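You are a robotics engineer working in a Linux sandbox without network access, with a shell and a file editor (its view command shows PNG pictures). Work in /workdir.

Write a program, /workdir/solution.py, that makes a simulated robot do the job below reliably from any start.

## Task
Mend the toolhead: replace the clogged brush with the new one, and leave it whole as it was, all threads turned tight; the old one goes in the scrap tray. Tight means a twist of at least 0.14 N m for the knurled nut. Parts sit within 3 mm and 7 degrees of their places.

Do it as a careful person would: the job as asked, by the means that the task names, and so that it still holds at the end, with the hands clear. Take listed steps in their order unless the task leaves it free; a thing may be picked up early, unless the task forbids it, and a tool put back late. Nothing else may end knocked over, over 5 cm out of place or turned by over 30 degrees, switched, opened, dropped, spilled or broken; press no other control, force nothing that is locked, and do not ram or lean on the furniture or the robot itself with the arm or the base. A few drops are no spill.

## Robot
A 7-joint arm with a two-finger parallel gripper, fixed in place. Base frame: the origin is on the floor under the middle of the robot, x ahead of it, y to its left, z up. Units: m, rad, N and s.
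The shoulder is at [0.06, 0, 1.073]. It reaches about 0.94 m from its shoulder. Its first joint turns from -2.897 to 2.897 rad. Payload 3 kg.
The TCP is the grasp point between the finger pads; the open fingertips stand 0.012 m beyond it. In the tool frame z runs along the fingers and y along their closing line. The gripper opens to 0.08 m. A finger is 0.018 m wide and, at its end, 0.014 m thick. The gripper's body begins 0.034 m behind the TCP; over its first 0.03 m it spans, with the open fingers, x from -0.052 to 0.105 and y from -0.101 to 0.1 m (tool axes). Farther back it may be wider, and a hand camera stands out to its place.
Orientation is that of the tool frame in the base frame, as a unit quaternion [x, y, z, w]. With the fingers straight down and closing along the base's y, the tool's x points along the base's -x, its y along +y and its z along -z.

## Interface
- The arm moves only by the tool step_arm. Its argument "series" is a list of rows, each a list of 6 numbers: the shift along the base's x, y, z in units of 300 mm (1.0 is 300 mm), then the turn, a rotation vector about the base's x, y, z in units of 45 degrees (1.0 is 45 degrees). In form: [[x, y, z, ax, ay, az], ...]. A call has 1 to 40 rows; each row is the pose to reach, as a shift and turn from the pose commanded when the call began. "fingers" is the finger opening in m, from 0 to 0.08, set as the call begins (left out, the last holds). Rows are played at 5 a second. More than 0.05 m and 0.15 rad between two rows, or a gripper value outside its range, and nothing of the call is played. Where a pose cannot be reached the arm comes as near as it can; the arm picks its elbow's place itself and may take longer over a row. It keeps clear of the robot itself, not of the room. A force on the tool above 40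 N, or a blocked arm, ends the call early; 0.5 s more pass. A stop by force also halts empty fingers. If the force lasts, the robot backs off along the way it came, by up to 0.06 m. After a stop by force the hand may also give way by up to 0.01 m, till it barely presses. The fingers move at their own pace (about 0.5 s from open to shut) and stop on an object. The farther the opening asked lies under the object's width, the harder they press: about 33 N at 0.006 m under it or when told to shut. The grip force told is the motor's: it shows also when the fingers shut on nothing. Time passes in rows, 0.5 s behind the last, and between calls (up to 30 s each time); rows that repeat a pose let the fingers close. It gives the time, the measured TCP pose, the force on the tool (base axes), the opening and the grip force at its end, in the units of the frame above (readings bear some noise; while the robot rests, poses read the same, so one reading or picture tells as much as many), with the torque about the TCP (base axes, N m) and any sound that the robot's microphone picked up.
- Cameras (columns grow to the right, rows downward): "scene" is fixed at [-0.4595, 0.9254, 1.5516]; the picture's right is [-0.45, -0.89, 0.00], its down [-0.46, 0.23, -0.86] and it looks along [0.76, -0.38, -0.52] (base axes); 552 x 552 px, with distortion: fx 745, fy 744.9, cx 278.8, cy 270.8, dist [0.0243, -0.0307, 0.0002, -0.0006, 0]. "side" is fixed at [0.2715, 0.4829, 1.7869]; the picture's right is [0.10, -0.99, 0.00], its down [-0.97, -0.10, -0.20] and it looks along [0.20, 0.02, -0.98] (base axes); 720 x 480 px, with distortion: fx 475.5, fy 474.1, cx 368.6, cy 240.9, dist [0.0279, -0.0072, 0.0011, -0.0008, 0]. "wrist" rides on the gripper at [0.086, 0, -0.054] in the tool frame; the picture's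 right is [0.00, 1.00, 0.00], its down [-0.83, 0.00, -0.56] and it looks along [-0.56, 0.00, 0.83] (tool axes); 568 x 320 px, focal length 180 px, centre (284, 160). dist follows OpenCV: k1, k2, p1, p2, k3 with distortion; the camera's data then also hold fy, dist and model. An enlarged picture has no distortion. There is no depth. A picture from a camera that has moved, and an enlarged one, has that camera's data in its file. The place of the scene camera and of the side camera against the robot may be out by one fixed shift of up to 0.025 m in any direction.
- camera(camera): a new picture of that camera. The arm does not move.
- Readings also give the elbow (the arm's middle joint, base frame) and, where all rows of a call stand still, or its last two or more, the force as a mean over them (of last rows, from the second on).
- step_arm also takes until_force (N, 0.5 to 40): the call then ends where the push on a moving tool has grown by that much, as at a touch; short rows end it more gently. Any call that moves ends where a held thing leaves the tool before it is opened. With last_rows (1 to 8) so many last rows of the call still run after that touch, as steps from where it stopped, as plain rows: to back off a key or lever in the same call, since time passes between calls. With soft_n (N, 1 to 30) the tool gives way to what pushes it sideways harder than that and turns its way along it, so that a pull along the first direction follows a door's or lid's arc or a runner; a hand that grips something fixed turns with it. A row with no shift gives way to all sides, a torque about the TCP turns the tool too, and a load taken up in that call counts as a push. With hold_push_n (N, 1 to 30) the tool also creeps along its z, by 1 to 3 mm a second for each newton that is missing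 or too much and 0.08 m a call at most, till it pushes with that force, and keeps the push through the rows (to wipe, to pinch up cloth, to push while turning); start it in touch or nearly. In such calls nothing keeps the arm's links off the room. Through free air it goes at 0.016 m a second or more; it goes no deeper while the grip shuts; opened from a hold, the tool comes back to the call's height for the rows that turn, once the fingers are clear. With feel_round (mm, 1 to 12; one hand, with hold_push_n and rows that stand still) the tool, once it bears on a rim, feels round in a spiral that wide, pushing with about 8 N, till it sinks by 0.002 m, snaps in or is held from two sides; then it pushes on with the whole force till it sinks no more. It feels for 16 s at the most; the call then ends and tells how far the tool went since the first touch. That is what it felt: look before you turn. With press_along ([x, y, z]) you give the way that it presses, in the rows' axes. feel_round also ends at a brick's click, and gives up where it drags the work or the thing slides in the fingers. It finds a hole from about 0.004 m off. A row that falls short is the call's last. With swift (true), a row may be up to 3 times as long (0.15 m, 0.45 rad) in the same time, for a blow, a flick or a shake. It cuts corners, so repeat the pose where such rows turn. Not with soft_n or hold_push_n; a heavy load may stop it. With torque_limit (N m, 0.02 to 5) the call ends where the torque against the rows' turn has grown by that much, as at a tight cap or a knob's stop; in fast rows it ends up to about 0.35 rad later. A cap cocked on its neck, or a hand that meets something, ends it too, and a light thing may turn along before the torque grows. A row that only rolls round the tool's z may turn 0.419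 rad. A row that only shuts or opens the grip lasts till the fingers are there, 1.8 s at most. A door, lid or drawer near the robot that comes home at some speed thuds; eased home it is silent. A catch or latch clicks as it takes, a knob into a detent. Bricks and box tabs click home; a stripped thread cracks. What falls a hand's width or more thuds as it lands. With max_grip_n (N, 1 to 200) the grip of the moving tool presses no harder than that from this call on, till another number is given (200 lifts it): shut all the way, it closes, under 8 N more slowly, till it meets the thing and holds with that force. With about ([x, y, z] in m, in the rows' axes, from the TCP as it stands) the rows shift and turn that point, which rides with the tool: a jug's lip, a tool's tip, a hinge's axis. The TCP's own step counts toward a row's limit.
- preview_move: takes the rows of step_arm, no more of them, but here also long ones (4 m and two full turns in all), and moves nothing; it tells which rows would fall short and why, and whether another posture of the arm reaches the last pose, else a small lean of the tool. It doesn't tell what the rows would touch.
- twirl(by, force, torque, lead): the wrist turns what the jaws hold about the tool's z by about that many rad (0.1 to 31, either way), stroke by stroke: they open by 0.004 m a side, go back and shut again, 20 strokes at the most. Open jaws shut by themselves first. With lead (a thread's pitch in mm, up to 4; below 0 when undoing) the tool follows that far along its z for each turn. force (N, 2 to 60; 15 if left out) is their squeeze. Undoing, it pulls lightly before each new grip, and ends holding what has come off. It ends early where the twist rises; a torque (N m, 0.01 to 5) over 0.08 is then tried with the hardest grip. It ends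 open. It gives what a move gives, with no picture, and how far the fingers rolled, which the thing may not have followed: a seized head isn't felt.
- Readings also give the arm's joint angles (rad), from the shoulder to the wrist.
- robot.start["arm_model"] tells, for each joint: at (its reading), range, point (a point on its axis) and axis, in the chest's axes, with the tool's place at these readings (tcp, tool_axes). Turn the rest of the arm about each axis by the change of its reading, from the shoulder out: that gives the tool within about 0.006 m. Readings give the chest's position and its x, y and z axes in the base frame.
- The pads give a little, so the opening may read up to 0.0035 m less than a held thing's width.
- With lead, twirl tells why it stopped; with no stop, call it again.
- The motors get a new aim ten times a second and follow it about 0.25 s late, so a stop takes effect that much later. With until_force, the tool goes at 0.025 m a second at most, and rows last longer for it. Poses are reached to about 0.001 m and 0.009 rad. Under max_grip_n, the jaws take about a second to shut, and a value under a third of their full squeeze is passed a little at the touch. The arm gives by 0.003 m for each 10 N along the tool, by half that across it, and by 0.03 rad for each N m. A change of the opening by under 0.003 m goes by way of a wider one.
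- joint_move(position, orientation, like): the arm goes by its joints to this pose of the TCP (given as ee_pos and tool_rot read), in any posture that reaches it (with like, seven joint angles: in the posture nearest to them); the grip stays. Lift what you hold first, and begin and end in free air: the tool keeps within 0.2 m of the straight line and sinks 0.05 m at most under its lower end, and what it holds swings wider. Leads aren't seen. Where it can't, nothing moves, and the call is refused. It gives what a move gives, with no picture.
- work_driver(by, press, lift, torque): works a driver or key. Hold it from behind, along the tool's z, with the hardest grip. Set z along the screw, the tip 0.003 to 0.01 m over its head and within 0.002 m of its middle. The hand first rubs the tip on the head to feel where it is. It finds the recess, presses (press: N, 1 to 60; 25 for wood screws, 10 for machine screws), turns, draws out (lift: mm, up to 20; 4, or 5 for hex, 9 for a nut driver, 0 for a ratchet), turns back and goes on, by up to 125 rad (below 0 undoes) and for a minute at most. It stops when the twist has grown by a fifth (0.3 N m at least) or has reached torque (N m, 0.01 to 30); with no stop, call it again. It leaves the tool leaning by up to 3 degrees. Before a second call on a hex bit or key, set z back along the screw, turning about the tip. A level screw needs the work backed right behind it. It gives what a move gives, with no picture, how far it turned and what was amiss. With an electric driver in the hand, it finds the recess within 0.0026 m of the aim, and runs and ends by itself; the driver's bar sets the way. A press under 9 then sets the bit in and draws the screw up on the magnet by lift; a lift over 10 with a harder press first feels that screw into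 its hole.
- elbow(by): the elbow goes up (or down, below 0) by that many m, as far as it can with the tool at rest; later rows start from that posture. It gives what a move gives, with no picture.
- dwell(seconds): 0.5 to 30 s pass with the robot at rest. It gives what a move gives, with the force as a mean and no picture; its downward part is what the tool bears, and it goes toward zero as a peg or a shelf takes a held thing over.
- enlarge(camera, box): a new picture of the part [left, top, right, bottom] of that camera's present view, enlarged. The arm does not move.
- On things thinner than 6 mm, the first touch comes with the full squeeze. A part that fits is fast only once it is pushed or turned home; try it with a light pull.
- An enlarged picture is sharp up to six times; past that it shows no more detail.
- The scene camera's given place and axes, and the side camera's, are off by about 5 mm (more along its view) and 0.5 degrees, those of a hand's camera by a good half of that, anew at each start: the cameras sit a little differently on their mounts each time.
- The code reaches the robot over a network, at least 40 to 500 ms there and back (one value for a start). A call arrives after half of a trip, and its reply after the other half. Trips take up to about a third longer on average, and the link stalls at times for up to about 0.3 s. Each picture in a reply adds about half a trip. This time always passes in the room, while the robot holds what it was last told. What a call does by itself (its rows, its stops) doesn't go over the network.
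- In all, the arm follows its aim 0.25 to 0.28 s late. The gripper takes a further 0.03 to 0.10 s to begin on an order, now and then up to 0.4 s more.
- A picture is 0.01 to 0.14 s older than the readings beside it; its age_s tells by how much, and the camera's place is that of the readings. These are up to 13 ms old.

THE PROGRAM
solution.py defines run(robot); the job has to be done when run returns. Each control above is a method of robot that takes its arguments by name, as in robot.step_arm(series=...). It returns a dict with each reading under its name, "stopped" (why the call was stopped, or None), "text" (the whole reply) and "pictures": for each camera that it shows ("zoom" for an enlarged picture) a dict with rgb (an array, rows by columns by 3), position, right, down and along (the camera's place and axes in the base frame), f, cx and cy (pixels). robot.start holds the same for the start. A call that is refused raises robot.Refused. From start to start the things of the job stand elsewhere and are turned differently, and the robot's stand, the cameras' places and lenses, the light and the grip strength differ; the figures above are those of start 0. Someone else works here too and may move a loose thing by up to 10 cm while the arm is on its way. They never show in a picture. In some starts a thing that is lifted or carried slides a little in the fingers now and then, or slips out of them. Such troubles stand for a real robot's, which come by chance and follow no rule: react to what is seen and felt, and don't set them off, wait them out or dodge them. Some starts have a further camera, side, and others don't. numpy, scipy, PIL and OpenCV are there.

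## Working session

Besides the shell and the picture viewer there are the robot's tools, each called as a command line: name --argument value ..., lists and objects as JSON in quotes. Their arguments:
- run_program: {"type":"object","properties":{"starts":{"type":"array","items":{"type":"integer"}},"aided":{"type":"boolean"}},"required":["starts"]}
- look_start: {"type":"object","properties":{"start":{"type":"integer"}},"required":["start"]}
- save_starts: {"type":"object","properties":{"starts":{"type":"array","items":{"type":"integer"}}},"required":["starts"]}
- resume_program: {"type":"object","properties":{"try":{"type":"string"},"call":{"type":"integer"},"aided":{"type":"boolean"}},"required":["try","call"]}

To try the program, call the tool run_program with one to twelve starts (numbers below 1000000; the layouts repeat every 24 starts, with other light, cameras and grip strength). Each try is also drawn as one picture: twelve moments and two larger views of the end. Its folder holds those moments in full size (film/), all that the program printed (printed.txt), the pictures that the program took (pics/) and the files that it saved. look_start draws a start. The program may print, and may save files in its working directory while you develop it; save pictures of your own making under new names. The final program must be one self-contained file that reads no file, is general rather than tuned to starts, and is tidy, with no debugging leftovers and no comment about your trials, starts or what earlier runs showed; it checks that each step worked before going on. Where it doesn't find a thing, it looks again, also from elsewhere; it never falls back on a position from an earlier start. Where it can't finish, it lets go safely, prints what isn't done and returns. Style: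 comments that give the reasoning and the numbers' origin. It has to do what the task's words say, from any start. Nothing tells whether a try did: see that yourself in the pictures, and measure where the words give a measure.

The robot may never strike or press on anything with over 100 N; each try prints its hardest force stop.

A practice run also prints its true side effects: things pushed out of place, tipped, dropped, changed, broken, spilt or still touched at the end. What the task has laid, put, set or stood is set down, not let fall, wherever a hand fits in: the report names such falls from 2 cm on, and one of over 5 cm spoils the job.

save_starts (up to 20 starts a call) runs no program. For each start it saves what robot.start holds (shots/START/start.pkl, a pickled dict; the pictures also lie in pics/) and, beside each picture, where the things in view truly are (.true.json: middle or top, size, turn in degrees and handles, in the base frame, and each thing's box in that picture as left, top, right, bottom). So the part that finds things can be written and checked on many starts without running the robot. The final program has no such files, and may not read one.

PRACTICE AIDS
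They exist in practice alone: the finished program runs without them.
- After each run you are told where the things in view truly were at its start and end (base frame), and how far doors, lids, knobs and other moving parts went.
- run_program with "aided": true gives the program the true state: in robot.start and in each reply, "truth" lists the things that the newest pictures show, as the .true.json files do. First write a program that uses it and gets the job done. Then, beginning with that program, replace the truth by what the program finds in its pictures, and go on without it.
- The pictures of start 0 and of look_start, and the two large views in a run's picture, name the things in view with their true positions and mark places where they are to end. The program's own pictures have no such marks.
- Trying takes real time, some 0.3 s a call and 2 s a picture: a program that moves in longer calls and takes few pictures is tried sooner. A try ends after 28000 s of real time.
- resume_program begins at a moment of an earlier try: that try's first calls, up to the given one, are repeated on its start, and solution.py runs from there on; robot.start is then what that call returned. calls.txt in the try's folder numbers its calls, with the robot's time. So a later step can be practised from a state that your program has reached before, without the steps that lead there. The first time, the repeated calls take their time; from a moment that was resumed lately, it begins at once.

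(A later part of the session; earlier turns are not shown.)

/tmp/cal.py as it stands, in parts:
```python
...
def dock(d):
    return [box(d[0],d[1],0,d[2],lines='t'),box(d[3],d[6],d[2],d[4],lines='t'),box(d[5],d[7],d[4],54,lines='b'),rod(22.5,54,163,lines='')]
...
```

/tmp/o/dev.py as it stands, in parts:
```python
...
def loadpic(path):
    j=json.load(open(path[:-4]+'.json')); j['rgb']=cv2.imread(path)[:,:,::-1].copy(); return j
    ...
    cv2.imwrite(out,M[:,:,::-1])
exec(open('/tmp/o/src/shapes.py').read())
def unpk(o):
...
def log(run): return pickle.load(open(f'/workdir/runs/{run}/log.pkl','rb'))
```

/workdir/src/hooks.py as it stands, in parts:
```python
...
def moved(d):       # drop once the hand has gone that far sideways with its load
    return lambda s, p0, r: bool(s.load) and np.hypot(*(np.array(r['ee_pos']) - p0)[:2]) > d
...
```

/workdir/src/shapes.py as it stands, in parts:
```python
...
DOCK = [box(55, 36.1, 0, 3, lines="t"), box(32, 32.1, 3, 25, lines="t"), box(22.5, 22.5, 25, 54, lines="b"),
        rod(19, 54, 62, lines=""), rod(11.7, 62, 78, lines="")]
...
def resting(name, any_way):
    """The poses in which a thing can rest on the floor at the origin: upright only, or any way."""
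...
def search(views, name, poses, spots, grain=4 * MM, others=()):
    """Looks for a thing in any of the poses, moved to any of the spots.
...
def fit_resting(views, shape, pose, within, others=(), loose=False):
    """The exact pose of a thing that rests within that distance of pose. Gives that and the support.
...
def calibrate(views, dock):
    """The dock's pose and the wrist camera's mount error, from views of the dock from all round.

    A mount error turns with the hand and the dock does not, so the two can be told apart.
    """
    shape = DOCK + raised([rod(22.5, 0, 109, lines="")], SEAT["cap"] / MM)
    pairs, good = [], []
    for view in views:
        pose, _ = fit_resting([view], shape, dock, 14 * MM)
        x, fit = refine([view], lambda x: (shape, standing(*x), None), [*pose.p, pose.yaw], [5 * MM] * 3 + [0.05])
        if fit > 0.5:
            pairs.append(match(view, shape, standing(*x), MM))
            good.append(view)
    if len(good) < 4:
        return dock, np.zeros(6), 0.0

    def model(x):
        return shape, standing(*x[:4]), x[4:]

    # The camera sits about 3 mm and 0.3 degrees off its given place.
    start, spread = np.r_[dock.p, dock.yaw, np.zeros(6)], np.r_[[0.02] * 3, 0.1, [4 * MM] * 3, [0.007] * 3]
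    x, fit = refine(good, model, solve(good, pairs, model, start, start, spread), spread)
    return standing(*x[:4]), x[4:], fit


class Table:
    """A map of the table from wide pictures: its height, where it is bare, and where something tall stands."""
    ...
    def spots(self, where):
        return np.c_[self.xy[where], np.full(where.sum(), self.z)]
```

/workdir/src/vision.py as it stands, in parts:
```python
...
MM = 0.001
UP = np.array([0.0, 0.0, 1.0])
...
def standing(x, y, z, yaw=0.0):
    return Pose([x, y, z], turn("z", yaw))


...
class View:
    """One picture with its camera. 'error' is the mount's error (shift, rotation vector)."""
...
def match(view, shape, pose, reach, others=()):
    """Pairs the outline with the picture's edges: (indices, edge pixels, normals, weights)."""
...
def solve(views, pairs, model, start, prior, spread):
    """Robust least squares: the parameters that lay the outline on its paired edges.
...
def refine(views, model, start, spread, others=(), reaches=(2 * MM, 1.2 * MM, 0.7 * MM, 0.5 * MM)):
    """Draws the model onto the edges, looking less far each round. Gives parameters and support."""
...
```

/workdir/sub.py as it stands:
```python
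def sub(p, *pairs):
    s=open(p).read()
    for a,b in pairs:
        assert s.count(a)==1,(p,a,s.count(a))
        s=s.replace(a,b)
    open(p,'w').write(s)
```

```bash
cd /workdir && nproc && python3 - <<'E'
from sub import sub
sub('src/shapes.py',
('''    pairs, good = [], []
    for view in views:
        pose, _ = fit_resting([view], shape, dock, 14 * MM)
        x, fit = refine([view], lambda x: (shape, standing(*x), None), [*pose.p, pose.yaw], [5 * MM] * 3 + [0.05])
        if fit > 0.5:
            pairs.append(match(view, shape, standing(*x), MM))
            good.append(view)
    if len(good) < 4:
        return dock, np.zeros(6), 0.0

    def model(x):
        return shape, standing(*x[:4]), x[4:]

    # The camera sits about 3 mm and 0.3 degrees off its given place.
    start, spread = np.r_[dock.p, dock.yaw, np.zeros(6)], np.r_[[0.02] * 3, 0.1, [4 * MM] * 3, [0.007] * 3]
    x, fit = refine(good, model, solve(good, pairs, model, start, start, spread), spread)
''','''
    def alone(view, rise):
        pose, _ = fit_resting([view], shape, dock.moved(rise * UP), 20 * MM)
        return refine([view], lambda x: (shape, standing(*x), None), [*pose.p, pose.yaw], [5 * MM] * 3 + [0.05])

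    def model(x):
        return shape, standing(*x[:4]), x[4:]

    # The height that the wide pictures gave can be centimetres off, and one fit draws in from about 1 cm.
    fits = [max((alone(view, rise) for rise in np.arange(-0.036, 0.04, 0.012)), key=lambda found: found[1]) for view in views]
    good = {view: x for view, (x, fit) in zip(views, fits) if fit > 0.7}
    if len(good) < 4:
        return dock, np.zeros(6), 0.0
    pairs = [match(view, shape, standing(*x), MM) for view, x in good.items()]
    # The camera sits about 3 mm and 0.3 degrees off its given place.
    start = np.r_[np.median(list(good.values()), axis=0), np.zeros(6)]
    spread = np.r_[[0.02] * 3, 0.1, [4 * MM] * 3, [0.007] * 3]
    x, fit = refine(good, model, solve(good, pairs, model, start, start, spread), spread)
'''))
E
cat > /tmp/c2.py <<'E'
import sys,os; os.environ['OMP_NUM_THREADS']='1'; os.environ['OPENBLAS_NUM_THREADS']='1'
sys.path.insert(0,'/workdir')
from dev import *
cv2.setNumThreads(1)
import glob,time
from multiprocessing import Pool
class Trouble(Exception): pass
def one(run):
  try:
    fs=sorted(glob.glob(f'/workdir/runs/{run}/pics/*_zoom.png'))[:6]
    L=log(run); tab=[l for l in L if l[0]=='table'][0]
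    T=tab[3]['toolhead body']
    views=[View(loadpic(f),0.08,np.zeros(6)) for f in fs]
    tv,z,sh,places=unpk(tab[2])
    for v in tv: v.camera=v.given
    table=Table(tv[:-1],sh)
    islands = table.top & (table.to_clutter < 0.012) & ndimage.binary_dilation(table.bare, iterations=16)
    pose=search(tv[:-1],'dock',resting('dock',False),table.spots(islands),table.CELL)[0]
    d=fit_resting(tv[:-1],DOCK,pose,8*MM)[0]
    t=time.process_time(); r=calibrate(views,d)
    return '%s n%d rough %.3f dxy %s -> err %s fit %.2f cpu %.1f'%(run,len(tv),table.z,((d.p-T['centre'])[:2]*1e3).round(0),((r[0].p+[0,0,.043]-T['centre'])*1e3).round(1),r[2],time.process_time()-t)
  except Exception as e: return '%s EXC %r'%(run,e)
runs=sorted(os.path.basename(os.path.dirname(p)) for p in glob.glob('/workdir/runs/0[23]*/log.pkl'))
with Pool(os.cpu_count()) as p:
    for r in p.imap(one,runs): print(r,flush=True)
E
timeout 560 python3 /tmp/c2.py
```

```text
2
020_start2 EXC IndexError('list index out of range')
021_start0 EXC IndexError('list index out of range')
021_start1 EXC IndexError('list index out of range')
021_start2 EXC IndexError('list index out of range')
021_start3 EXC IndexError('list index out of range')
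022_start0 EXC IndexError('list index out of range')
022_start1 EXC IndexError('list index out of range')
022_start2 EXC IndexError('list index out of range')
022_start3 EXC IndexError('list index out of range')
023_start0 EXC IndexError('list index out of range')
023_start10 EXC IndexError('list index out of range')
023_start11 EXC IndexError('list index out of range')
023_start25 EXC IndexError('list index out of range')
023_start26 EXC IndexError('list index out of range')
023_start3 EXC IndexError('list index out of range')
023_start4 EXC IndexError('list index out of range')
023_start5 EXC IndexError('list index out of range')
023_start6 EXC IndexError('list index out of range')
023_start7 EXC IndexError('list index out of range')
023_start8 EXC IndexError('list index out of range')
023_start9 EXC IndexError('list index out of range')
024_start1 EXC IndexError('list index out of range')
024_start2 EXC IndexError('list index out of range')
024_start4 EXC IndexError('list index out of range')
024_start7 EXC IndexError('list index out of range')
025_start0 EXC IndexError('list index out of range')
025_start1 EXC IndexError('list index out of range')
025_start10 EXC IndexError('list index out of range')
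025_start11 EXC IndexError('list index out of range')
025_start2 EXC IndexError('list index out of range')
025_start3 EXC IndexError('list index out of range')
025_start4 EXC IndexError('list index out of range')
025_start5 EXC IndexError('list index out of range')
025_start6 EXC IndexError('list index out of range')
025_start7 EXC IndexError('list index out of range')
025_start8 EXC IndexError('list index out of range')
025_start9 EXC IndexError('list index out of range')
028_start24 n4 rough 0.743 dxy [ 2. -1.] -> err [-0.2  0.4  0.8] fit 0.97 cpu 5.6
028_start27 n4 rough 0.743 dxy [0. 1.] -> err [-0.6 -0.1  0.4] fit 0.97 cpu 5.5
028_start28 n4 rough 0.733 dxy [-1.  4.] -> err [-0.8  0.4 -0. ] fit 0.99 cpu 5.6
028_start29 n4 rough 0.753 dxy [-0. -9.] -> err [ 0.4 -0.3  0.3] fit 0.97 cpu 5.5
028_start30 n4 rough 0.743 dxy [-0. -4.] -> err [ 0.3 -0.1 -0.2] fit 0.99 cpu 5.6
028_start31 n4 rough 0.743 dxy [-4. -0.] -> err [-0.3  0.2 -0.9] fit 0.97 cpu 5.5
028_start32 n4 rough 0.733 dxy [1. 2.] -> err [-0.5  0.2 -0.2] fit 0.99 cpu 5.6
028_start33 n4 rough 0.763 dxy [-5. -6.] -> err [ 0.7  0.3 -0.8] fit 0.98 cpu 5.9
028_start34 n4 rough 0.743 dxy [1. 1.] -> err [0.8 0.8 0.4] fit 0.99 cpu 5.8
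028_start35 n4 rough 0.743 dxy [3. 2.] -> err [-0.   0.  -0.5] fit 0.98 cpu 5.5
028_start49 n4 rough 0.743 dxy [-3. -1.] -> err [-0.1 -0.2  0.3] fit 0.99 cpu 5.7
028_start50 n4 rough 0.753 dxy [4. 0.] -> err [0.5 0.4 0.6] fit 0.98 cpu 5.4
029_start48 n4 rough 0.753 dxy [  0. -11.] -> err [ 0.3 -0.5  0. ] fit 0.99 cpu 5.9
029_start51 n4 rough 0.743 dxy [-2.  1.] -> err [-0.8  0.3  0.2] fit 0.98 cpu 6.1
029_start52 n4 rough 0.753 dxy [ 1. -7.] -> err [ 0.2  0.5 -0.1] fit 0.99 cpu 5.9
029_start53 n4 rough 0.743 dxy [3. 2.] -> err [ 0.6 -0.9  1. ] fit 0.88 cpu 6.4
029_start54 n4 rough 0.743 dxy [-3. -2.] -> err [ 0.3  1.3 -1.2] fit 0.90 cpu 7.8
029_start55 n4 rough 0.743 dxy [2. 2.] -> err [0.2 0.5 0.8] fit 0.96 cpu 6.3
029_start56 n4 rough 0.743 dxy [-3.  0.] -> err [-0.5 -0.5 -0.7] fit 0.96 cpu 6.2
029_start57 n4 rough 0.763 dxy [-5. -3.] -> err [-0.6  0.7  0.3] fit 0.99 cpu 6.3
029_start58 n4 rough 0.733 dxy [3. 2.] -> err [-0.   0.1  0.2] fit 0.99 cpu 7.1
029_start59 n4 rough 0.753 dxy [-3. -8.] -> err [ 0.1 -0.1 -0.4] fit 0.99 cpu 7.5
029_start73 n4 rough 0.743 dxy [-0.  4.] -> err [-0.8  0.6 -0.2] fit 0.99 cpu 6.9
029_start74 n4 rough 0.743 dxy [1. 2.] -> err [0.9 0.1 0.1] fit 0.99 cpu 7.8
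031_start72 n4 rough 0.743 dxy [ 1. -5.] -> err [0.6 0.3 0.1] fit 0.99 cpu 7.0
031_start75 n4 rough 0.743 dxy [-2. -1.] -> err [ 0.2 -0.5 -0.3] fit 0.99 cpu 5.7
031_start76 n4 rough 0.743 dxy [ 2. -2.] -> err [0.4 0.6 0.7] fit 0.96 cpu 5.8
031_start77 n4 rough 0.743 dxy [ 0. -4.] -> err [ 0.8  0.6 -0.2] fit 0.99 cpu 5.4
031_start78 n4 rough 0.743 dxy [1. 2.] -> err [1.2 0.5 0.1] fit 0.97 cpu 5.6
031_start79 n4 rough 0.743 dxy [ 3. -2.] -> err [-0.3 -0.8  0.4] fit 0.97 cpu 6.1
031_start80 n4 rough 0.753 dxy [-3. -1.] -> err [-0.3 -0.9  0.4] fit 0.98 cpu 6.1
031_start81 n4 rough 0.753 dxy [-1. -6.] -> err [ 0.5  0.9 -0.4] fit 0.99 cpu 5.8
031_start82 n4 rough 0.743 dxy [0. 1.] -> err [ 0.  -0.6 -0.4] fit 1.00 cpu 5.5
031_start83 n4 rough 0.733 dxy [3. 1.] -> err [-0.   0.4 -0.8] fit 0.95 cpu 5.4
031_start97 n4 rough 0.743 dxy [-4. -2.] -> err [0.6 0.1 0.1] fit 0.99 cpu 5.4
031_start98 n4 rough 0.743 dxy [ 3. -2.] -> err [ 0.9 -0.2  0.5] fit 0.99 cpu 5.4
032_start100 n4 rough 0.753 dxy [-5. -3.] -> err [0.6 0.5 0.2] fit 0.99 cpu 5.4
032_start101 n4 rough 0.753 dxy [-4. -6.] -> err [ 0.3 -0.3  0.3] fit 0.97 cpu 5.3
032_start102 n4 rough 0.733 dxy [7. 6.] -> err [ 0.8 -0.3 -0.2] fit 0.96 cpu 5.2
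032_start103 n4 rough 0.733 dxy [3. 2.] -> err [0.1 0.1 0.5] fit 0.94 cpu 5.2
032_start104 n4 rough 0.753 dxy [ 0. -2.] -> err [ 0.  -0.8 -0.5] fit 0.99 cpu 5.1
032_start105 n4 rough 0.763 dxy [-2. -7.] -> err [ 0.5 -0.1 -0.1] fit 0.97 cpu 5.4
032_start106 n4 rough 0.743 dxy [1. 4.] -> err [-0.1 -0.3 -0.6] fit 0.94 cpu 5.4
032_start107 n4 rough 0.743 dxy [-1.  0.] -> err [ 0.9  1.  -0.1] fit 0.99 cpu 5.3
032_start121 n4 rough 0.743 dxy [ 1. -4.] -> err [ 0.7 -0.6 -0.2] fit 0.98 cpu 5.1
032_start122 n4 rough 0.743 dxy [-1.  4.] -> err [ 0.5  0.1 -0.6] fit 0.99 cpu 5.5
032_start96 n4 rough 0.733 dxy [ 1. -3.] -> err [-0.1  0.1 -0.5] fit 0.97 cpu 5.3
032_start99 n4 rough 0.753 dxy [-2. -2.] -> err [-0.  -0.1  0.1] fit 0.92 cpu 5.4
```

```bash
cd /workdir && cat show.sh; grep -n "" runs/032_start104/log.txt | sed -n '/INJECTED/,/== take new brush/p' | cut -c1-260 | head -150; cat runs/032_start104/printed.txt
```

```text
for r in "$@"; do echo "=== $r"; grep -v '^  File\|^    \S\|^     *[~^]\|^Trace\|^  error\|^truth' runs/$r/log.txt | cut -c1-220; done
54:   #175 INJECTED DROP at [0.4346, 0.597, 0.9371]
55:Trouble: a part slipped from the fingers
56:   #178 dwell p=[0.4344, 0.5968, 0.937] w=0.0000/24.0 F=[0.02, -0.07, 0.0]  
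57:   #180 elbow [0.1498, 0.2044, 1.3126] [1.276, 0.499, -0.298, 1.888, -1.475, 0.323, -1.182] None
58:   #180 elbow p=[0.4342, 0.5965, 0.9377] w=0.0449/0.0 F=[0.6, -0.6, 0.6]  {'out of reach, approached as far as the arm can': 'row 1'}
59:== find sleeve call 180 t 353 real 610 cpu 34 lost ['buffer', 'sleeve']
60:  #186 on_posts sleeve [([0.474, 0.473, 0.835], 'err [-114.  -180.8   89.4] tilt 0/180')]
61:  #190 locate sleeve NO sup 0.44  d=[  33.2 -122.2 -113.9] err [-120.1 -179.6   82.8] tilt 6/180
62:  #190 on_floor sleeve r=0.200 [([0.589, 0.657, 0.745], 'err [ 1.1  2.6 -0.6] tilt 0/180')]
63:  #196 on_floor sleeve r=0.012 [([0.587, 0.655, 0.745], 'err [-0.9  0.6 -0.6] tilt 0/180')]
64:  #196 locate sleeve ok sup 0.87 [0.52] d=[ 153.5   57.8 -197.8] err [-0.4  0.3 -1.1] tilt 2/180
65:== find buffer call 196 t 390 real 640 cpu 39 lost ['buffer']
66:  #200 on_posts buffer [([0.474, 0.473, 0.833], 'err [   9.  -135.8   82.4] tilt 0/90'), ([0.588, 0.655, 0.733], 'err [122.6  45.7 -18.1] tilt 2/90')]
67:  #205 locate buffer NO sup 0.49  d=[  40.8 -129.1 -102.5] err [  10.  -141.6   77.1] tilt 2/90
68:  #210 locate buffer NO sup 0.50  d=[ 153.    61.8 -191.7] err [122.1  49.  -12.1] tilt 4/90
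69:  #210 on_floor buffer r=0.200 [([0.464, 0.607, 0.75], 'err [-0.9 -2.4 -1. ] tilt 90/90'), ([0.634, 0.437, 0.754], 'err [ 169.1 -172.4    3. ] tilt 90/90')]
70:  #214 on_floor buffer r=0.012 [([0.466, 0.609, 0.75], 'err [ 1.1 -0.4 -1. ] tilt 90/90')]
71:  #214 locate buffer ok sup 0.90 [0.74] d=[  26.    10.1 -175.6] err [ 0.5 -0.  -1.5] tilt 88/90
72:== take old brush call 214 t 439 real 684 cpu 46 
73:  #217 at [0.474  0.4732 0.8595] yaw 4 (rel -45) tilt -45 slack 0.251
74:  #218 measure old brush ok sup 0.87  d=[ 1.4 -0.2  0. ] err [ 0.4 -1.  -1. ] tilt 0/0
75:  #228 shut ['old brush'] w 0.0067 [ 0.0634 -0.      0.0641] [-0.7   0.   -0.71]
76:== into_tray call 235 t 467 real 714 cpu 47 
77:  #236 held old brush sup 0.89 dfoot=[-0.6 -0.1 -0.3] swing 0.003 side -0.000 err [ 0.8 -0.6 -0.8] tilt 0/0
78:  #240 at [0.6551 0.3194 0.7605] yaw -45 (rel -73) tilt 36 slack 0.068
79:  #241 measure tray ok sup 0.75  d=[-1.2 -3.2  0. ] err [ 0.1 -1.6 -1.3] tilt 0/0
80:  #242 held old brush sup 0.87 dfoot=[-0.2  0.1  0.4] swing 0.005 side -0.002 err [-0.5  0.2 -0.9] tilt 80/80
81:   #252 step_arm p=[0.6541, 0.3164, 0.764] w=0.0067/34.2 F=[-1.0, -0.4, 1.5] stopped in row 1: TOUCH 
82:   #253 step_arm p=[0.6549, 0.3159, 0.7636] w=0.0067/34.1 F=[-0.4, 0.1, 1.9] stopped in row 1: TOUCH 
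83:  #257 measure old brush ok sup 0.84  d=[19.  7. -0.] err [-0.7 -0.8  0.9] tilt 96/96
84:== take new brush call 257 t 504 real 762 cpu 51 
END | Trouble: a part slipped from the fingers | Trouble: a part slipped from the fingers | Trouble: a part slipped from the fingers | Trouble: stopped in row 1: the arm was blocked (forearm on something outside); the command | Trouble: stopped in row 1: the arm was blocked (forearm on something outside); the command | Trouble: stopped in row 1: the arm was blocked (forearm on something outside); the command | Trouble: stopped in row 1: the arm was blocked (forearm on something outside); the command | Trouble: stopped in row 1: the arm was blocked (forearm on something outside); the command | Trouble: stopped in row 1: the arm was blocked (forearm on something outside); the command | Trouble: the 
```

```bash
cd /workdir && sed -n '84,400p' runs/032_start104/log.txt | grep -v "elbow" | cut -c1-200 | head -170
```

```text
== take new brush call 257 t 504 real 762 cpu 51 
     best cost 2.1 [0.4459 0.7502 0.8425 4.1501 0.3   ]
  #260 at [0.4459 0.7502 0.8425] yaw 208 (rel 145) tilt 32 slack 0.033
  #261 measure new brush ok sup 0.93  d=[ 1.5 -0.1  0. ] err [ 0.4 -0.9 -1. ] tilt 0/0
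  #272 shut ['new brush'] w 0.0060 [-0.0526 -0.      0.085 ] [ 0.53  0.   -0.85]
== brush_in call 280 t 538 real 788 cpu 53 
  #282 at [0.4738 0.4731 0.8695] yaw 204 (rel 155) tilt 32 slack 0.257
  #283 measure dock ok sup 0.99  d=[-0.1  0.   0. ] err [-0.1 -0.8 -0.5] tilt 0/0
  #284 held new brush sup 0.90 dfoot=[-0.6 -0.3  0.2] swing -0.006 side 0.003 err [-0.3 -0.9 -2.6] tilt 1/1
  #289 held new brush sup 0.87 dfoot=[ 0.1 -0.3  0.1] swing -0.002 side 0.005 err [-0.5 -0.5 -2.6] tilt 0/1
   #298 step_arm p=[0.475, 0.4733, 0.8689] w=0.0060/33.8 F=[0.6, -0.3, 0.2] stopped in row 1: TOUCH 
   #299 step_arm p=[0.4751, 0.4732, 0.8689] w=0.0060/33.9 F=[0.1, -0.5, 0.7] stopped in row 1: TOUCH 
  #299 lowered new brush off [ 0.3  0.  -1.1]
  #303 measure new brush ok sup 0.81  d=[1.3 0.  0. ] err [ 0.2  0.3 -1. ] tilt 0/0
== take buffer call 303 t 568 real 819 cpu 55 
     best cost 6.0 [0.4656 0.609  0.753  0.3962 0.    ]
     best cost 29.8 [0.4654 0.6089 0.7549 3.5378 0.25  ]
     best cost 29.8 [ 0.4656  0.609   0.7549  0.3962 -0.25  ]
     best cost 29.8 [0.4654 0.6089 0.7559 3.5378 0.5   ]
     best cost 29.8 [0.4654 0.6089 0.7559 3.5378 0.8   ]
     best cost 3.6 [0.4655 0.609  0.753  3.9878 0.    ]
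     best cost 8.0 [0.4655 0.609  0.7549 3.9878 0.25  ]
     best cost 5.4 [ 0.4655  0.609   0.7549  3.9878 -0.25  ]
     best cost 29.8 [0.4655 0.609  0.7559 3.0878 0.5   ]
     best cost 29.8 [0.4655 0.609  0.7559 3.0878 0.8   ]
     best cost 7.0 [0.4655 0.609  0.753  2.6378 0.    ]
     best cost 6.9 [ 0.4655  0.609   0.7549 -0.5038  0.25  ]
     best cost 6.8 [ 0.4655  0.609   0.7549  2.6378 -0.25  ]
     best cost 29.8 [0.4655 0.609  0.7559 2.6378 0.5   ]
     best cost 29.8 [0.4655 0.609  0.7559 2.6378 0.8   ]
  #305 at [0.4655 0.609  0.753 ] yaw 228 (rel 172) tilt 0 slack 0.062
  #306 measure buffer ok sup 0.93 [0.96] d=[-0.2 -0.1 -0. ] err [ 0.4 -0.2 -1.5] tilt 88/90
  #322 shut ['buffer'] w 0.0227 [-0.0045 -0.0025  0.0038] [ 0.89  0.45 -0.03]
== lay_handy buffer call 330 t 607 real 849 cpu 57 
  #331 held buffer sup 0.94 dfoot=[-1.1 -0.4 -1.1] swing 0.016 side 0.450 err [-0.5 -1.  -0.1] tilt 89/89
  #333 at [0.7852 0.1346 0.7537] yaw 136 (rel 125) tilt -1 slack 0.054
  #334 held buffer sup 0.87 dfoot=[ 0.6 -0.2 -0.6] swing 0.018 side 0.450 err [ 0.6 -0.  -0.3] tilt 91/88
   #344 step_arm p=[0.7846, 0.1346, 0.753] w=0.0227/34.0 F=[-0.1, 0.0, 0.2] stopped in row 1: TOUCH 
   #345 step_arm p=[0.7846, 0.1346, 0.753] w=0.0227/33.9 F=[-0.2, 0.0, 0.3] stopped in row 1: TOUCH 
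  #348 measure buffer ok sup 0.93 [0.96] d=[ 1.1 -1.  -0. ] err [ 0.4 -0.9 -1. ] tilt 90/90
== take buffer call 348 t 638 real 879 cpu 60 
  #351 at [0.7863 0.1343 0.7559] yaw 110 (rel 100) tilt 46 slack 0.053
  #352 measure buffer ok sup 0.94 [0.94] d=[-0.  -0.2 -0. ] err [ 0.4 -1.1 -1. ] tilt 90/90
  #366 shut ['buffer'] w 0.0200 [0.0003 0.     0.0076] [-0.69  0.   -0.72]
   #370 step_arm p=[0.7869, 0.1324, 0.8309] w=0.0001/26.1 F=[-0.7, -0.6, 0.5] stopped in row 2: the held thing left the tool 
Trouble: a part slipped from the fingers
   #371 dwell p=[0.7871, 0.1327, 0.8313] w=0.0001/26.1 F=[-0.2, -0.17, -0.07]  
== find buffer call 377 t 678 real 908 cpu 62 lost ['buffer']
  #382 on_posts buffer [([0.588, 0.655, 0.733], 'err [-170.4  463.7  -13.1] tilt 2/0')]
  #386 locate buffer NO sup 0.47  d=[-202.8  530.5  -92.9] err [-171.3  466.7   -6.8] tilt 4/0
  #386 on_floor buffer r=0.200 [([0.759, 0.187, 0.745], 'err [ 1.1 -3.6 -0.6] tilt 0/0'), ([0.709, 0.282, 0.754], 'err [-48.9  91.4   8. ] tilt 90/0')]
  #390 on_floor buffer r=0.012 [([0.759, 0.189, 0.745], 'err [ 1.1 -1.6 -0.6] tilt 0/0')]
  #390 locate buffer ok sup 0.95 [0.95] d=[-30.7  63.2 -86.8] err [ 0.3 -0.6 -0.7] tilt 2/0
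== take buffer call 390 t 716 real 940 cpu 68 
  #392 at [0.7582 0.1902 0.756 ] yaw -70 (rel -85) tilt 40 slack 0.039
  #393 measure buffer ok sup 0.96 [0.98] d=[ 0.  -0.1  0. ] err [ 0.3 -0.7 -0.7] tilt 2/0
  #408 shut ['buffer'] w 0.0202 [-0.0108  0.      0.0125] [ 0.62  0.   -0.78]
== rings_on call 416 t 752 real 975 cpu 70 
  #418 at [0.4747 0.4738 0.844 ] yaw -46 (rel -95) tilt 38 slack 0.168
  #419 measure new brush ok sup 0.91  d=[ 0.1 -0.7  0. ] err [ 0.3 -0.5 -0.9] tilt 0/0
  #420 held buffer sup 0.97 dfoot=[ 0.5 -0.1 -0.9] swing 0.056 side 0.000 err [ 0.1 -0.8 -0.3] tilt 3/1
  #434 lowered buffer off [0.4 0.3 6.9]
  #440 measure buffer ok sup 0.91 [0.91] d=[-0.3 -0.7  0. ] err [-0.  -1.2 -0.6] tilt 0/0
== take sleeve call 440 t 783 real 1020 cpu 72 
     best cost 36.7 [0.5876 0.6541 0.756  3.9467 0.7   ]
     best cost 77.8 [0.5876 0.6541 0.7552 3.5976 0.3   ]
  #443 at [0.5876 0.6541 0.756 ] yaw 226 (rel 175) tilt 40 slack 0.040
  #444 measure sleeve ok sup 0.93 [0.82] d=[ 0.3 -0.   0. ] err [-0.1  0.2 -1.1] tilt 2/180
   #455 step_arm p=[0.5898, 0.6583, 0.8471] w=0.0450/0.0 F=[-1.3, 0.4, -0.6] stopped in row 1: the arm was blocked (forearm on something outside) 
Trouble: stopped in row 1: the arm was blocked (forearm on something outside); the commanded pose is now the measured one
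== take sleeve call 460 t 812 real 1050 cpu 73 
     best cost 39.6 [0.588  0.654  0.756  3.9463 0.7   ]
     best cost 77.8 [0.588  0.654  0.7552 3.5973 0.3   ]
  #462 at [0.588 0.654 0.756] yaw 226 (rel 175) tilt 40 slack 0.040
  #463 measure sleeve ok sup 0.94 [0.81] d=[ 0.1 -0.2  0. ] err [ 0.   0.1 -1.1] tilt 2/180
   #472 step_arm p=[0.5908, 0.6576, 0.839] w=0.0453/0.0 F=[0.5, 0.2, 0.1] stopped in row 1: the arm was blocked (forearm on something outside) 
Trouble: stopped in row 1: the arm was blocked (forearm on something outside); the commanded pose is now the measured one
== take sleeve call 478 t 835 real 1072 cpu 74 
     best cost 42.4 [0.588  0.6539 0.756  3.9461 0.7   ]
     best cost 77.8 [0.588  0.6539 0.7552 3.5971 0.3   ]
  #480 at [0.588  0.6539 0.756 ] yaw 226 (rel 175) tilt 40 slack 0.040
  #481 measure sleeve ok sup 0.94 [0.82] d=[-0.2  0.2  0. ] err [-0.2  0.3 -1.1] tilt 2/180
   #493 step_arm p=[0.5913, 0.658, 0.8399] w=0.0451/0.1 F=[-0.2, 0.4, -0.2] stopped in row 1: the arm was blocked (forearm on something outside) 
Trouble: stopped in row 1: the arm was blocked (forearm on something outside); the commanded pose is now the measured one
== take sleeve call 499 t 862 real 1094 cpu 76 
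     best cost 45.6 [0.5879 0.6541 0.756  3.9465 0.7   ]
     best cost 77.8 [0.5879 0.6541 0.7552 3.5974 0.3   ]
  #502 at [0.5879 0.6541 0.756 ] yaw 226 (rel 175) tilt 40 slack 0.040
  #503 measure sleeve ok sup 0.93 [0.82] d=[ 0.2 -0.2  0. ] err [ 0.1  0.1 -1.1] tilt 2/180
   #514 step_arm p=[0.5928, 0.6593, 0.8414] w=0.0452/0.2 F=[0.2, 0.4, 0.6] stopped in row 1: the arm was blocked (forearm on something outside) 
Trouble: stopped in row 1: the arm was blocked (forearm on something outside); the commanded pose is now the measured one
== take sleeve call 520 t 887 real 1115 cpu 77 
     best cost 48.4 [0.5881 0.6539 0.756  3.9461 0.7   ]
     best cost 77.8 [0.5881 0.6539 0.7552 3.5971 0.3   ]
  #523 at [0.5881 0.6539 0.756 ] yaw 226 (rel 175) tilt 40 slack 0.040
  #524 measure sleeve ok sup 0.94 [0.79] d=[0.2 0.1 0. ] err [ 0.2  0.3 -1.1] tilt 2/180
   #534 step_arm p=[0.5911, 0.6583, 0.8407] w=0.0450/0.0 F=[-0.2, 0.8, -0.4] stopped in row 1: the arm was blocked (forearm on something outside) 
Trouble: stopped in row 1: the arm was blocked (forearm on something outside); the commanded pose is now the measured one
== take sleeve call 540 t 912 real 1136 cpu 79 
     best cost 51.6 [0.5883 0.6541 0.756  3.9461 0.7   ]
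     best cost 89.7 [0.5883 0.6541 0.7552 4.1206 0.3   ]
  #543 at [0.5883 0.6541 0.756 ] yaw 226 (rel 175) tilt 40 slack 0.040
  #544 measure sleeve ok sup 0.94 [0.85] d=[-0.3 -0.2  0. ] err [-0.1  0.  -1.1] tilt 2/180
   #553 step_arm p=[0.5918, 0.6584, 0.8408] w=0.0452/0.0 F=[0.5, -0.1, -0.3] stopped in row 1: the arm was blocked (forearm on something outside) 
Trouble: stopped in row 1: the arm was blocked (forearm on something outside); the commanded pose is now the measured one
== take sleeve call 559 t 936 real 1154 cpu 81 
     best cost 53.6 [0.588  0.6538 0.756  3.2481 0.7   ]
     best cost 77.8 [0.588  0.6538 0.7552 3.5971 0.3   ]
  #561 at [0.588  0.6538 0.756 ] yaw 186 (rel 135) tilt 40 slack 0.019
  #562 measure sleeve ok sup 0.91 [0.74] d=[-0.1  0.1  0. ] err [-0.2  0.1 -1.1] tilt 2/180
   #574 step_arm p=[0.5873, 0.6545, 0.7765] w=0.0450/0.0 F=[-0.8, -0.5, 0.9] stopped in row 1: TOUCH 
   #575 step_arm p=[0.5869, 0.6554, 0.7766] w=0.0450/0.0 F=[-0.2, -0.1, 0.6] stopped in row 1: TOUCH 
Trouble: the hand met something on its way down
== take sleeve call 583 t 969 real 1176 cpu 82 
     best cost 54.5 [0.5879 0.6539 0.756  3.9463 0.7   ]
     best cost 77.7 [0.5879 0.6539 0.7552 3.5973 0.3   ]
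  #585 at [0.5879 0.6539 0.756 ] yaw 226 (rel 175) tilt 40 slack 0.040
  #586 measure sleeve ok sup 0.94 [0.81] d=[-0.  0.  0.] err [-0.2  0.1 -1.1] tilt 2/180
   #598 step_arm p=[0.5912, 0.6583, 0.8415] w=0.0455/0.0 F=[-0.6, -1.1, -0.1] stopped in row 1: the arm was blocked (forearm on something outside) 
Trouble: stopped in row 1: the arm was blocked (forearm on something outside); the commanded pose is now the measured one
== take sleeve call 604 t 994 real 1194 cpu 83 
     best cost 56.6 [0.5879 0.6539 0.756  3.2482 0.7   ]
     best cost 77.8 [0.5879 0.6539 0.7552 3.5973 0.3   ]
  #606 at [0.5879 0.6539 0.756 ] yaw 186 (rel 135) tilt 40 slack 0.019
  #607 measure sleeve ok sup 0.90 [0.75] d=[0.2 0.  0. ] err [ 0.1  0.1 -1.1] tilt 2/180
   #619 step_arm p=[0.5886, 0.6544, 0.7698] w=0.0450/0.2 F=[-0.2, 0.0, 0.7] stopped in row 1: TOUCH 
   #620 step_arm p=[0.5888, 0.6547, 0.7698] w=0.0450/0.2 F=[-0.7, -0.2, 0.0] stopped in row 1: TOUCH 
Trouble: the hand met something on its way down
== take sleeve call 628 t 1028 real 1217 cpu 85 
     best cost 57.6 [0.5881 0.6539 0.756  3.9461 0.7   ]
     best cost 77.8 [0.5881 0.6539 0.7552 3.5971 0.3   ]
  #631 at [0.5881 0.6539 0.756 ] yaw 226 (rel 175) tilt 40 slack 0.040
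  #632 measure sleeve ok sup 0.94 [0.79] d=[-0.1  0.1  0. ] err [-0.   0.2 -1.1] tilt 2/180
   #641 step_arm p=[0.5908, 0.6578, 0.8382] w=0.0450/0.1 F=[-0.2, 0.4, -0.7] stopped in row 1: the arm was blocked (forearm on something outside) 
Trouble: stopped in row 1: the arm was blocked (forearm on something outside); the commanded pose is now the measured one
== take sleeve call 647 t 1052 real 1236 cpu 86 
     best cost 59.6 [0.588  0.654  0.756  3.2482 0.7   ]
     best cost 77.8 [0.588  0.654  0.7552 3.5972 0.3   ]
  #649 at [0.588 0.654 0.756] yaw 186 (rel 135) tilt 40 slack 0.019
  #650 measure sleeve ok sup 0.90 [0.74] d=[0.  0.1 0. ] err [ 0.   0.4 -1.1] tilt 2/180
   #662 step_arm p=[0.588, 0.6544, 0.7594] w=0.0450/0.0 F=[0.1, 0.3, 0.0] stopped in row 1: TOUCH 
   #663 step_arm p=[0.5881, 0.6548, 0.7592] w=0.0450/0.2 F=[-0.7, -0.1, 1.3] stopped in row 1: TOUCH 
  #665 shut ['sleeve'] w 0.0195 [-0.0118 -0.      0.0148] [ 0.64  0.   -0.77]
== rings_on call 673 t 1087 real 1269 cpu 88 
  #676 at [0.4748 0.4725 0.8585] yaw 184 (rel 135) tilt 40 slack 0.247
  #677 measure new brush ok sup 0.88 [0.9] d=[1.1 0.1 0. ] err [ 0.4 -0.3 -0.9] tilt 0/0
  #678 held sleeve sup 0.98 dfoot=[-0.3 -0.1 -1. ] swing 0.029 side 0.001 err [ 0.6 -0.4 -1.1] tilt 2/180
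   #691 step_arm p=[0.4758, 0.4728, 0.8582] w=0.0195/34.0 F=[-0.1, -1.0, 1.0] stopped in row 1: TOUCH 
   #692 step_arm p=[0.4756, 0.4728, 0.8581] w=0.0195/34.5 F=[-0.5, -1.0, 1.0] stopped in row 1: TOUCH 
  #692 lowered sleeve off [-0.7  0.2  0.2]
  #697 measure sleeve ok sup 0.86 [0.65] d=[ 0.1 -1.3 -0. ] err [ 0.5 -1.7 -0.6] tilt 0/180
== take nut call 697 t 1116 real 1306 cpu 90 
  #700 at [0.4151 0.5873 0.7855] yaw 84 (rel 25) tilt 0 slack 0.111
  #701 measure nut ok sup 0.85  d=[-0.  -0.2 -0. ] err [ 0.1 -0.9 -0.5] tilt 0/0
  #713 shut ['nut'] w 0.0317 [0.0002 0.     0.046 ] [-0.  0. -1.]
== nut_on call 721 t 1149 real 1340 cpu 93 
  #724 at [0.4739 0.4733 0.8575] yaw 84 (rel 35) tilt -0 slack 0.175
  #725 measure dock ok sup 0.98  d=[0.2 0.2 0. ] err [ 0.2 -0.5 -0.5] tilt 0/0
  #726 held nut sup 0.96 dfoot=[-0.8 -0.  -2.4] swing 0.006 side 0.000 err [ 0.4 -0.2 -0. ] tilt 0/0
  #746 lowered nut off [-0.4 -0.2  1.4]
  #749 measure nut ok sup 0.85  d=[-0.2 -0.2  0. ] err [-0.  -0.7  0.1] tilt 0/0
== tighten call 749 t 1174 real 1375 cpu 95 
  #751 at [0.4742 0.4735 0.8625] yaw 95 (rel 46) tilt 0 slack 0.174
  #752 measure nut ok sup 0.90  d=[0.1 0.  0. ] err [ 0.1 -0.7  0.1] tilt 0/0
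   #764 twirl p=[0.4735, 0.4735, 0.8626] w=0.0486/0.1 F=[0.1, 0.24, -0.03]  {'fingers rolled': 7.505, 'strokes': 4}
   #765 twirl p=[0.4732, 0.4726, 0.8615] w=0.0486/0.1 F=[0.04, 0.33, 0.33]  {'fingers rolled': 7.505, 'strokes': 4}
   #768 twirl p=[0.4738, 0.473, 0.8614] w=0.0491/0.0 F=[-0.29, -0.02, -0.08] the twist at the wrist rose to the torque asked for {'fingers rolled': 7.016, 'strokes': 5}
  #776 locate nut ok sup 0.91  d=[ 0.3  0.  -4.9] err [ 0.3 -0.8  0.2] tilt 0/0
== take cap call 776 t 1307 real 1514 cpu 98 
  #778 at [0.2254 0.6873 0.8175] yaw -9 (rel -85) tilt 0 slack 0.094
```

View /workdir/runs/032_start104/film.png

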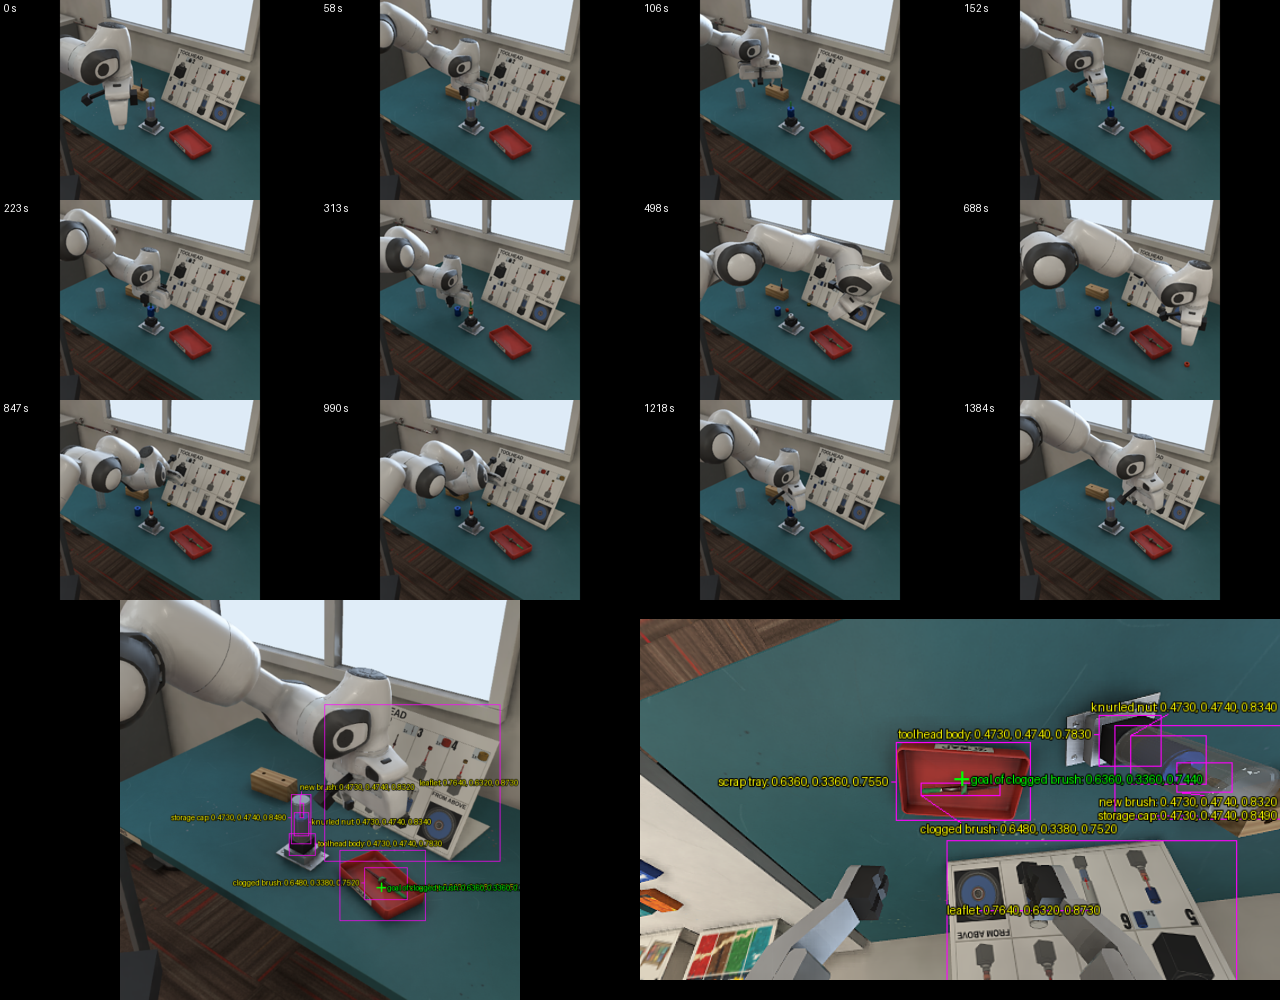

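```bash
cd /workdir && grep -n -B12 -A6 "missed the nut" runs/032_start96/log.txt | cut -c1-220; echo; grep -n -B14 -A3 "met something" runs/032_start102/log.txt | cut -c1-220; cat /tmp/m2.py; cat /tmp/m3.py
```

```text
69-== brush_in call 252 t 459 real 734 cpu 38 
70-  #255 at [0.4734 0.4738 0.8681] yaw 34 (rel -15) tilt 0 slack 0.174
71-  #256 measure dock ok sup 1.00  d=[ 0.1  0.1 -0. ] err [-0.1  0.2 -1.3] tilt 0/0
72-  #257 held new brush sup 0.72 dfoot=[ 1.   0.1 -0.9] swing -0.014 side 0.004 err [-0.2  0.7 -2.2] tilt 1/0
73-  #263 held new brush sup 0.79 dfoot=[ 0.6 -0.  -0.2] swing -0.007 side 0.005 err [-0.5  1.2 -2. ] tilt 0/1
74-   #275 step_arm p=[0.4731, 0.4744, 0.8678] w=0.0063/43.2 F=[0.0, -0.1, 1.6] stopped in row 1: TOUCH 
75-   #276 step_arm p=[0.4732, 0.4745, 0.8678] w=0.0063/43.2 F=[-0.8, 0.3, 1.3] stopped in row 1: TOUCH 
76-  #276 lowered new brush off [0.1 0.9 0.8]
77-  #279 measure new brush ok sup 0.73 [0.82 0.85] d=[-0.2  1.2  0. ] err [-0.3  0.3 -1.8] tilt 0/0
78-== take nut call 279 t 489 real 789 cpu 42 
79-  #282 at [0.563  0.3544 0.7847] yaw 30 (rel -5) tilt 0 slack 0.181
80-  #283 measure nut ok sup 0.94  d=[-0.4 -0.6  0. ] err [-0.4 -0.2 -1.3] tilt 0/0
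81:Trouble: the fingers missed the nut
82-   #304 elbow [0.2034, 0.1264, 1.3407] [0.808, 0.368, -0.206, 1.951, 0.101, 0.833, 0.012] None
83-   #304 elbow p=[0.563, 0.3544, 0.933] w=0.0148/0.0 F=[0.2, 0.4, 0.2]  {'out of reach, approached as far as the arm can': 'row 1'}
84-== find nut call 304 t 520 real 809 cpu 44 lost ['nut']
85-  #306 glance moved=True {}
86-== take nut call 306 t 524 real 812 cpu 45 
87-  #308 at [0.5573 0.2566 0.7847] yaw 92 (rel 65) tilt 0 slack 0.236

98-   #329 elbow p=[0.4702, 0.5679, 0.9707] w=0.0564/0.1 F=[-0.1, -0.4, 0.3]  {'out of reach, approached as far as the arm can': 'row 1'}
99-== find nut call 329 t 640 real 866 cpu 42 lost ['nut']
100-  #331 glance moved=False {'nut': 'err [ 20.   13.  190.9] tilt 1/90'}
101-  #334 glance moved=False {'nut': 'err [ 20.   13.  190.9] tilt 1/90'}
102-  #334 on_posts nut []
103-  #334 on_floor nut r=0.200 [([0.45, 0.553, 0.756], 'err [-0.2 -2.1 -0.2] tilt 90/90')]
104-  #338 on_floor nut r=0.012 [([0.452, 0.553, 0.756], 'err [ 1.8 -2.1 -0.2] tilt 90/90')]
105-  #338 locate nut ok sup 0.86  d=[  -1.7   -1.  -169.2] err [-0.1 -0.4 -0.3] tilt 90/90
106-== take nut call 338 t 663 real 885 cpu 47 
107-     forced askew [0.4499 0.5546 0.7557 1.9954 0.    ]
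108-  #341 at [0.4499 0.5546 0.7557] yaw 114 (rel 59) tilt 0 slack 0.115
109-  #342 measure nut ok sup 0.84  d=[ 0.1  0.1 -0. ] err [ 0.1 -0.4 -0.3] tilt 90/90
110-   #355 step_arm p=[0.4503, 0.5557, 0.7663] w=0.0724/0.0 F=[0.0, 0.2, 0.5] stopped in row 1: TOUCH 
111-   #356 step_arm p=[0.4504, 0.5555, 0.7663] w=0.0724/0.0 F=[-0.1, 0.0, 0.7] stopped in row 1: TOUCH 
112:Trouble: the hand met something on its way down
113-   #364 elbow [0.1648, 0.2097, 1.3012] [1.225, 0.552, -0.316, 1.672, 0.209, 0.951, -1.168] None
114-   #364 elbow p=[0.4497, 0.5532, 0.936] w=0.0800/0.0 F=[0.4, -0.5, 0.7]  {'out of reach, approached as far as the arm can': 'row 1'}
115-== take nut call 364 t 710 real 918 cpu 47 
import sys,re,glob; sys.path.insert(0,'/workdir')
from dev import *
for f in ('arm','scene','job'): exec(open('src/%s.py'%f).read())
T=pickle.load(open('tables.pkl','rb')); ims=[]
for run,e in T.items():
    views,z,sh,places=unpk(e[2]); t=Table(views,sh); t.z=z; t.update([(SHAPES[n],p) for n,p in places.items()])
    j=Job.__new__(Job); a=j.arm=Arm.__new__(Arm); a.shoulder=np.array(sh); a.opening=.04; a.gripped=None
    j.table=t; j.places=dict(places); j.lost=[]; j.load={}; j.shunned=[]
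    a.stance=stance(places['dock'].p+.3*UP,a.bearing(places['dock'].p)+3.1,.3); a.pose=tool_at(a.stance)
    im=np.zeros(t.bare.shape+(3,),'u1'); im[t.top]=(60,60,60); im[t.bare]=(40,120,120); im[t.to_tall<0]+=np.array((90,0,0),'u1')
    k=1.5; im=cv2.resize(im,None,fx=k,fy=k,interpolation=cv2.INTER_NEAREST)
    px=lambda p: tuple(((np.asarray(p)[:2]-t.corner)/t.CELL*k).astype(int)[::-1].tolist())
    for n,p in places.items():
        for pts in rims(SHAPES[n],p): cv2.polylines(im,[cv2.convexHull(np.array([px(q) for q in pts],'i4'))],True,(255,255,255))
    out=[]
    def moves(goal,col):
        pts=[a.stance[:3].copy()]
        def mv(s,pace=0): a.stance=np.array(s); a.pose=tool_at(s); pts.append(a.stance[:3].copy())
        a.move=mv; j.travel(goal)
        if col: cv2.polylines(im,[np.array([px(p) for p in pts],'i4')],False,col)
        return min(t.at(t.to_edge,p) for p in pts)
    def best_cost(f):
        cs=[]; b=Scene.best
        def spy(s,st,*ig): r=b(s,st,*ig); cs.append(r[0]); return r
        Scene.best=spy; r=f(); Scene.best=b; return r,cs
    for name in ('cap','nut'):
        s=j.plan_grip(name) if name=='cap' else j.nut_stance(j.yaws(j.places['dock'].p)[-2])
        a.stance=s; a.pose=tool_at(s); j.held=a.pose.inverse()*j.places[name]; j.hold({name:0.0}); a.stance=j.aloft(s); a.pose=tool_at(a.stance)
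        g=j.plan_upright(j.parking()); spot=j.floor((tool_at(g)*j.held).p[None])[0]
        g,cs=best_cost(lambda: j.plan_upright([spot]))
        e0=moves(j.vantage(g),(255,255,0) if name=='cap' else (120,120,255))
        cv2.circle(im,px(spot),6 if name=='cap' else 5,(255,255,0) if name=='cap' else (80,80,255),2)
        j.note(Pose(spot)); out.append('%s tilt %.1f r %.2f edge %.2f/%.2f cost %.1f'%(name,s[4],np.hypot(*(spot-sh)[:2]),t.at(t.to_edge,spot),e0,cs[0]))
    for name in ('buffer','old brush','new brush','nut','cap'):
        s,cs=best_cost(lambda: j.plan_grip(name)); out.append('%s %s'%(name[:3],np.round(min(cs),1)))
    print(run[4:],'dock edge %.2f'%t.at(t.to_edge,places['dock'].p),' | '.join(out))
    cv2.circle(im,px(sh),6,(255,0,255),-1)
    im=im[int(215*k):int(470*k),int(190*k):int(460*k)][::-1,::-1].copy(); cv2.putText(im,run[4:],(5,20),0,.6,(255,255,255)); ims.append(im)
sheet(ims,4)
import sys,re,glob,time; sys.path.insert(0,'/workdir')
from dev import *
for f in ('arm','scene','job'): exec(open('src/%s.py'%f).read())
T=pickle.load(open('tables.pkl','rb'))
rng=np.random.default_rng(int(sys.argv[1])); names=sys.argv[3:] ; N=int(sys.argv[2])
class Got(Exception): pass
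res={}
for run,e in list(T.items())[int(sys.argv[1])%2::2]:
    views,z,sh,places=unpk(e[2]); t=Table.__new__(Table); t.views,t.foot=views,np.array(sh[:2]); line=np.arange(-1.2,1.2,t.CELL); t.corner=t.foot-1.2; t.xy=np.dstack(np.meshgrid(line,line,indexing='ij'))+t.foot
    t.z=z; t.update([(SHAPES[n],p) for n,p in places.items()])
    j=Job.__new__(Job); a=j.arm=Arm.__new__(Arm); a.shoulder=np.array(sh); a.opening=.04; a.gripped=None
    j.table=t; j.places=dict(places); j.lost=[]; j.load={}; j.shunned=[]
    a.stance=stance(places['dock'].p+.3*UP,a.bearing(places['dock'].p)+1,0); a.pose=tool_at(a.stance)
    j.load={'cap':0}; del j.places['cap']; capspot=j.parking()[0]; j.load={}; j.places['cap']=Pose(capspot)
    base=dict(j.places); j.measure_held=lambda: None
    def approach(planner): raise Got(planner())
    j.approach=approach
    for name in names:
      for k in range(N):
        j.places=dict(base); j.load={}
        if name in RINGS+['old brush']: j.places['nut']=Pose(capspot+[0,0,0]); 
        while 1:
            c=places['dock'].p+rng.random()*((capspot if name=='cap' else places['block'].p)-places['dock'].p)+np.r_[rng.normal(0,.1,2),0]
            c[2]=z; P=lying(name,rng.random()*2*np.pi).moved(c)
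            if name in RINGS and rng.random()<.6: P=Pose(c)
            if name=='nut' and rng.random()<.2: P=flipped(NUT,Pose(c))
            pts=P.into(j.obstacles([name]))
            if t.at(t.to_edge,c)>.02 and t.at(t.to_tall,c)>.03 and min(p.gaps(pts).min() for p in SHAPES[name])>0 and not any(j.over(n,c) for n in FLOORS): break
        j.places[name]=P; r=np.hypot(*(c-sh)[:2]); path=[]; t0=time.process_time()
        for it in range(4):
            pose=j.places[name]; s=j.plan_grip(name)
            if s is None: path.append('NONE'); break
            sk=askew(pose,s[3]); cost=j.best([s],j.together(name),opened(span(name,sk)))[0]
            path.append('%s(t%.2f k%.2f c%.1f)'%('TOUCH' if cost>20 else 'g',s[4],sk,cost))
            if cost>20: break
            a.stance=s; a.pose=tool_at(s); w=GRIPS[name].width-MM if abs(sk)<.5 or name in BRUSHES else top_of(SHAPES[name])
            def fingers(o): a.opening=w
            a.fingers=fingers; j.shut(name)
            if j.can_stand() or name=='old brush': path.append('OK'); break
            try: j.lay_handy()
            except Got as g: goal=g.args[0]
            if goal is None: path.append('NOLAY'); break
            path.append('lay c%.1f'%j.best([goal],(),opened(a.opening))[0])
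            part=tool_at(goal)*j.held; m=middle_of(SHAPES[name],part); a.stance=goal
            j.note(lying(name,np.arctan2(part.axis[1],part.axis[0])).moved([m[0],m[1],z]))
        else: path.append('LOOP')
        key=(name,path[-1][:4],len(path)); res.setdefault(key,[]).append(round(float(r),2))
        if path[-1]!='OK' and r<.9 and "TOUCH" not in path[0] and "NONE" not in path[0] or len(path)>4 or any(float(x)>3 for x in re.findall(r'lay c([\d.]+)',' '.join(path))): print(run[4:],name,'r %.2f'%r,'rel %.1f'%askew(P,a.bearing(c)),path,'%.1fs'%(time.process_time()-t0),flush=True)
for k in sorted(res): print(k,len(res[k]),sorted(res[k])[-8:] if k[1]=='OK' else sorted(res[k]))
```

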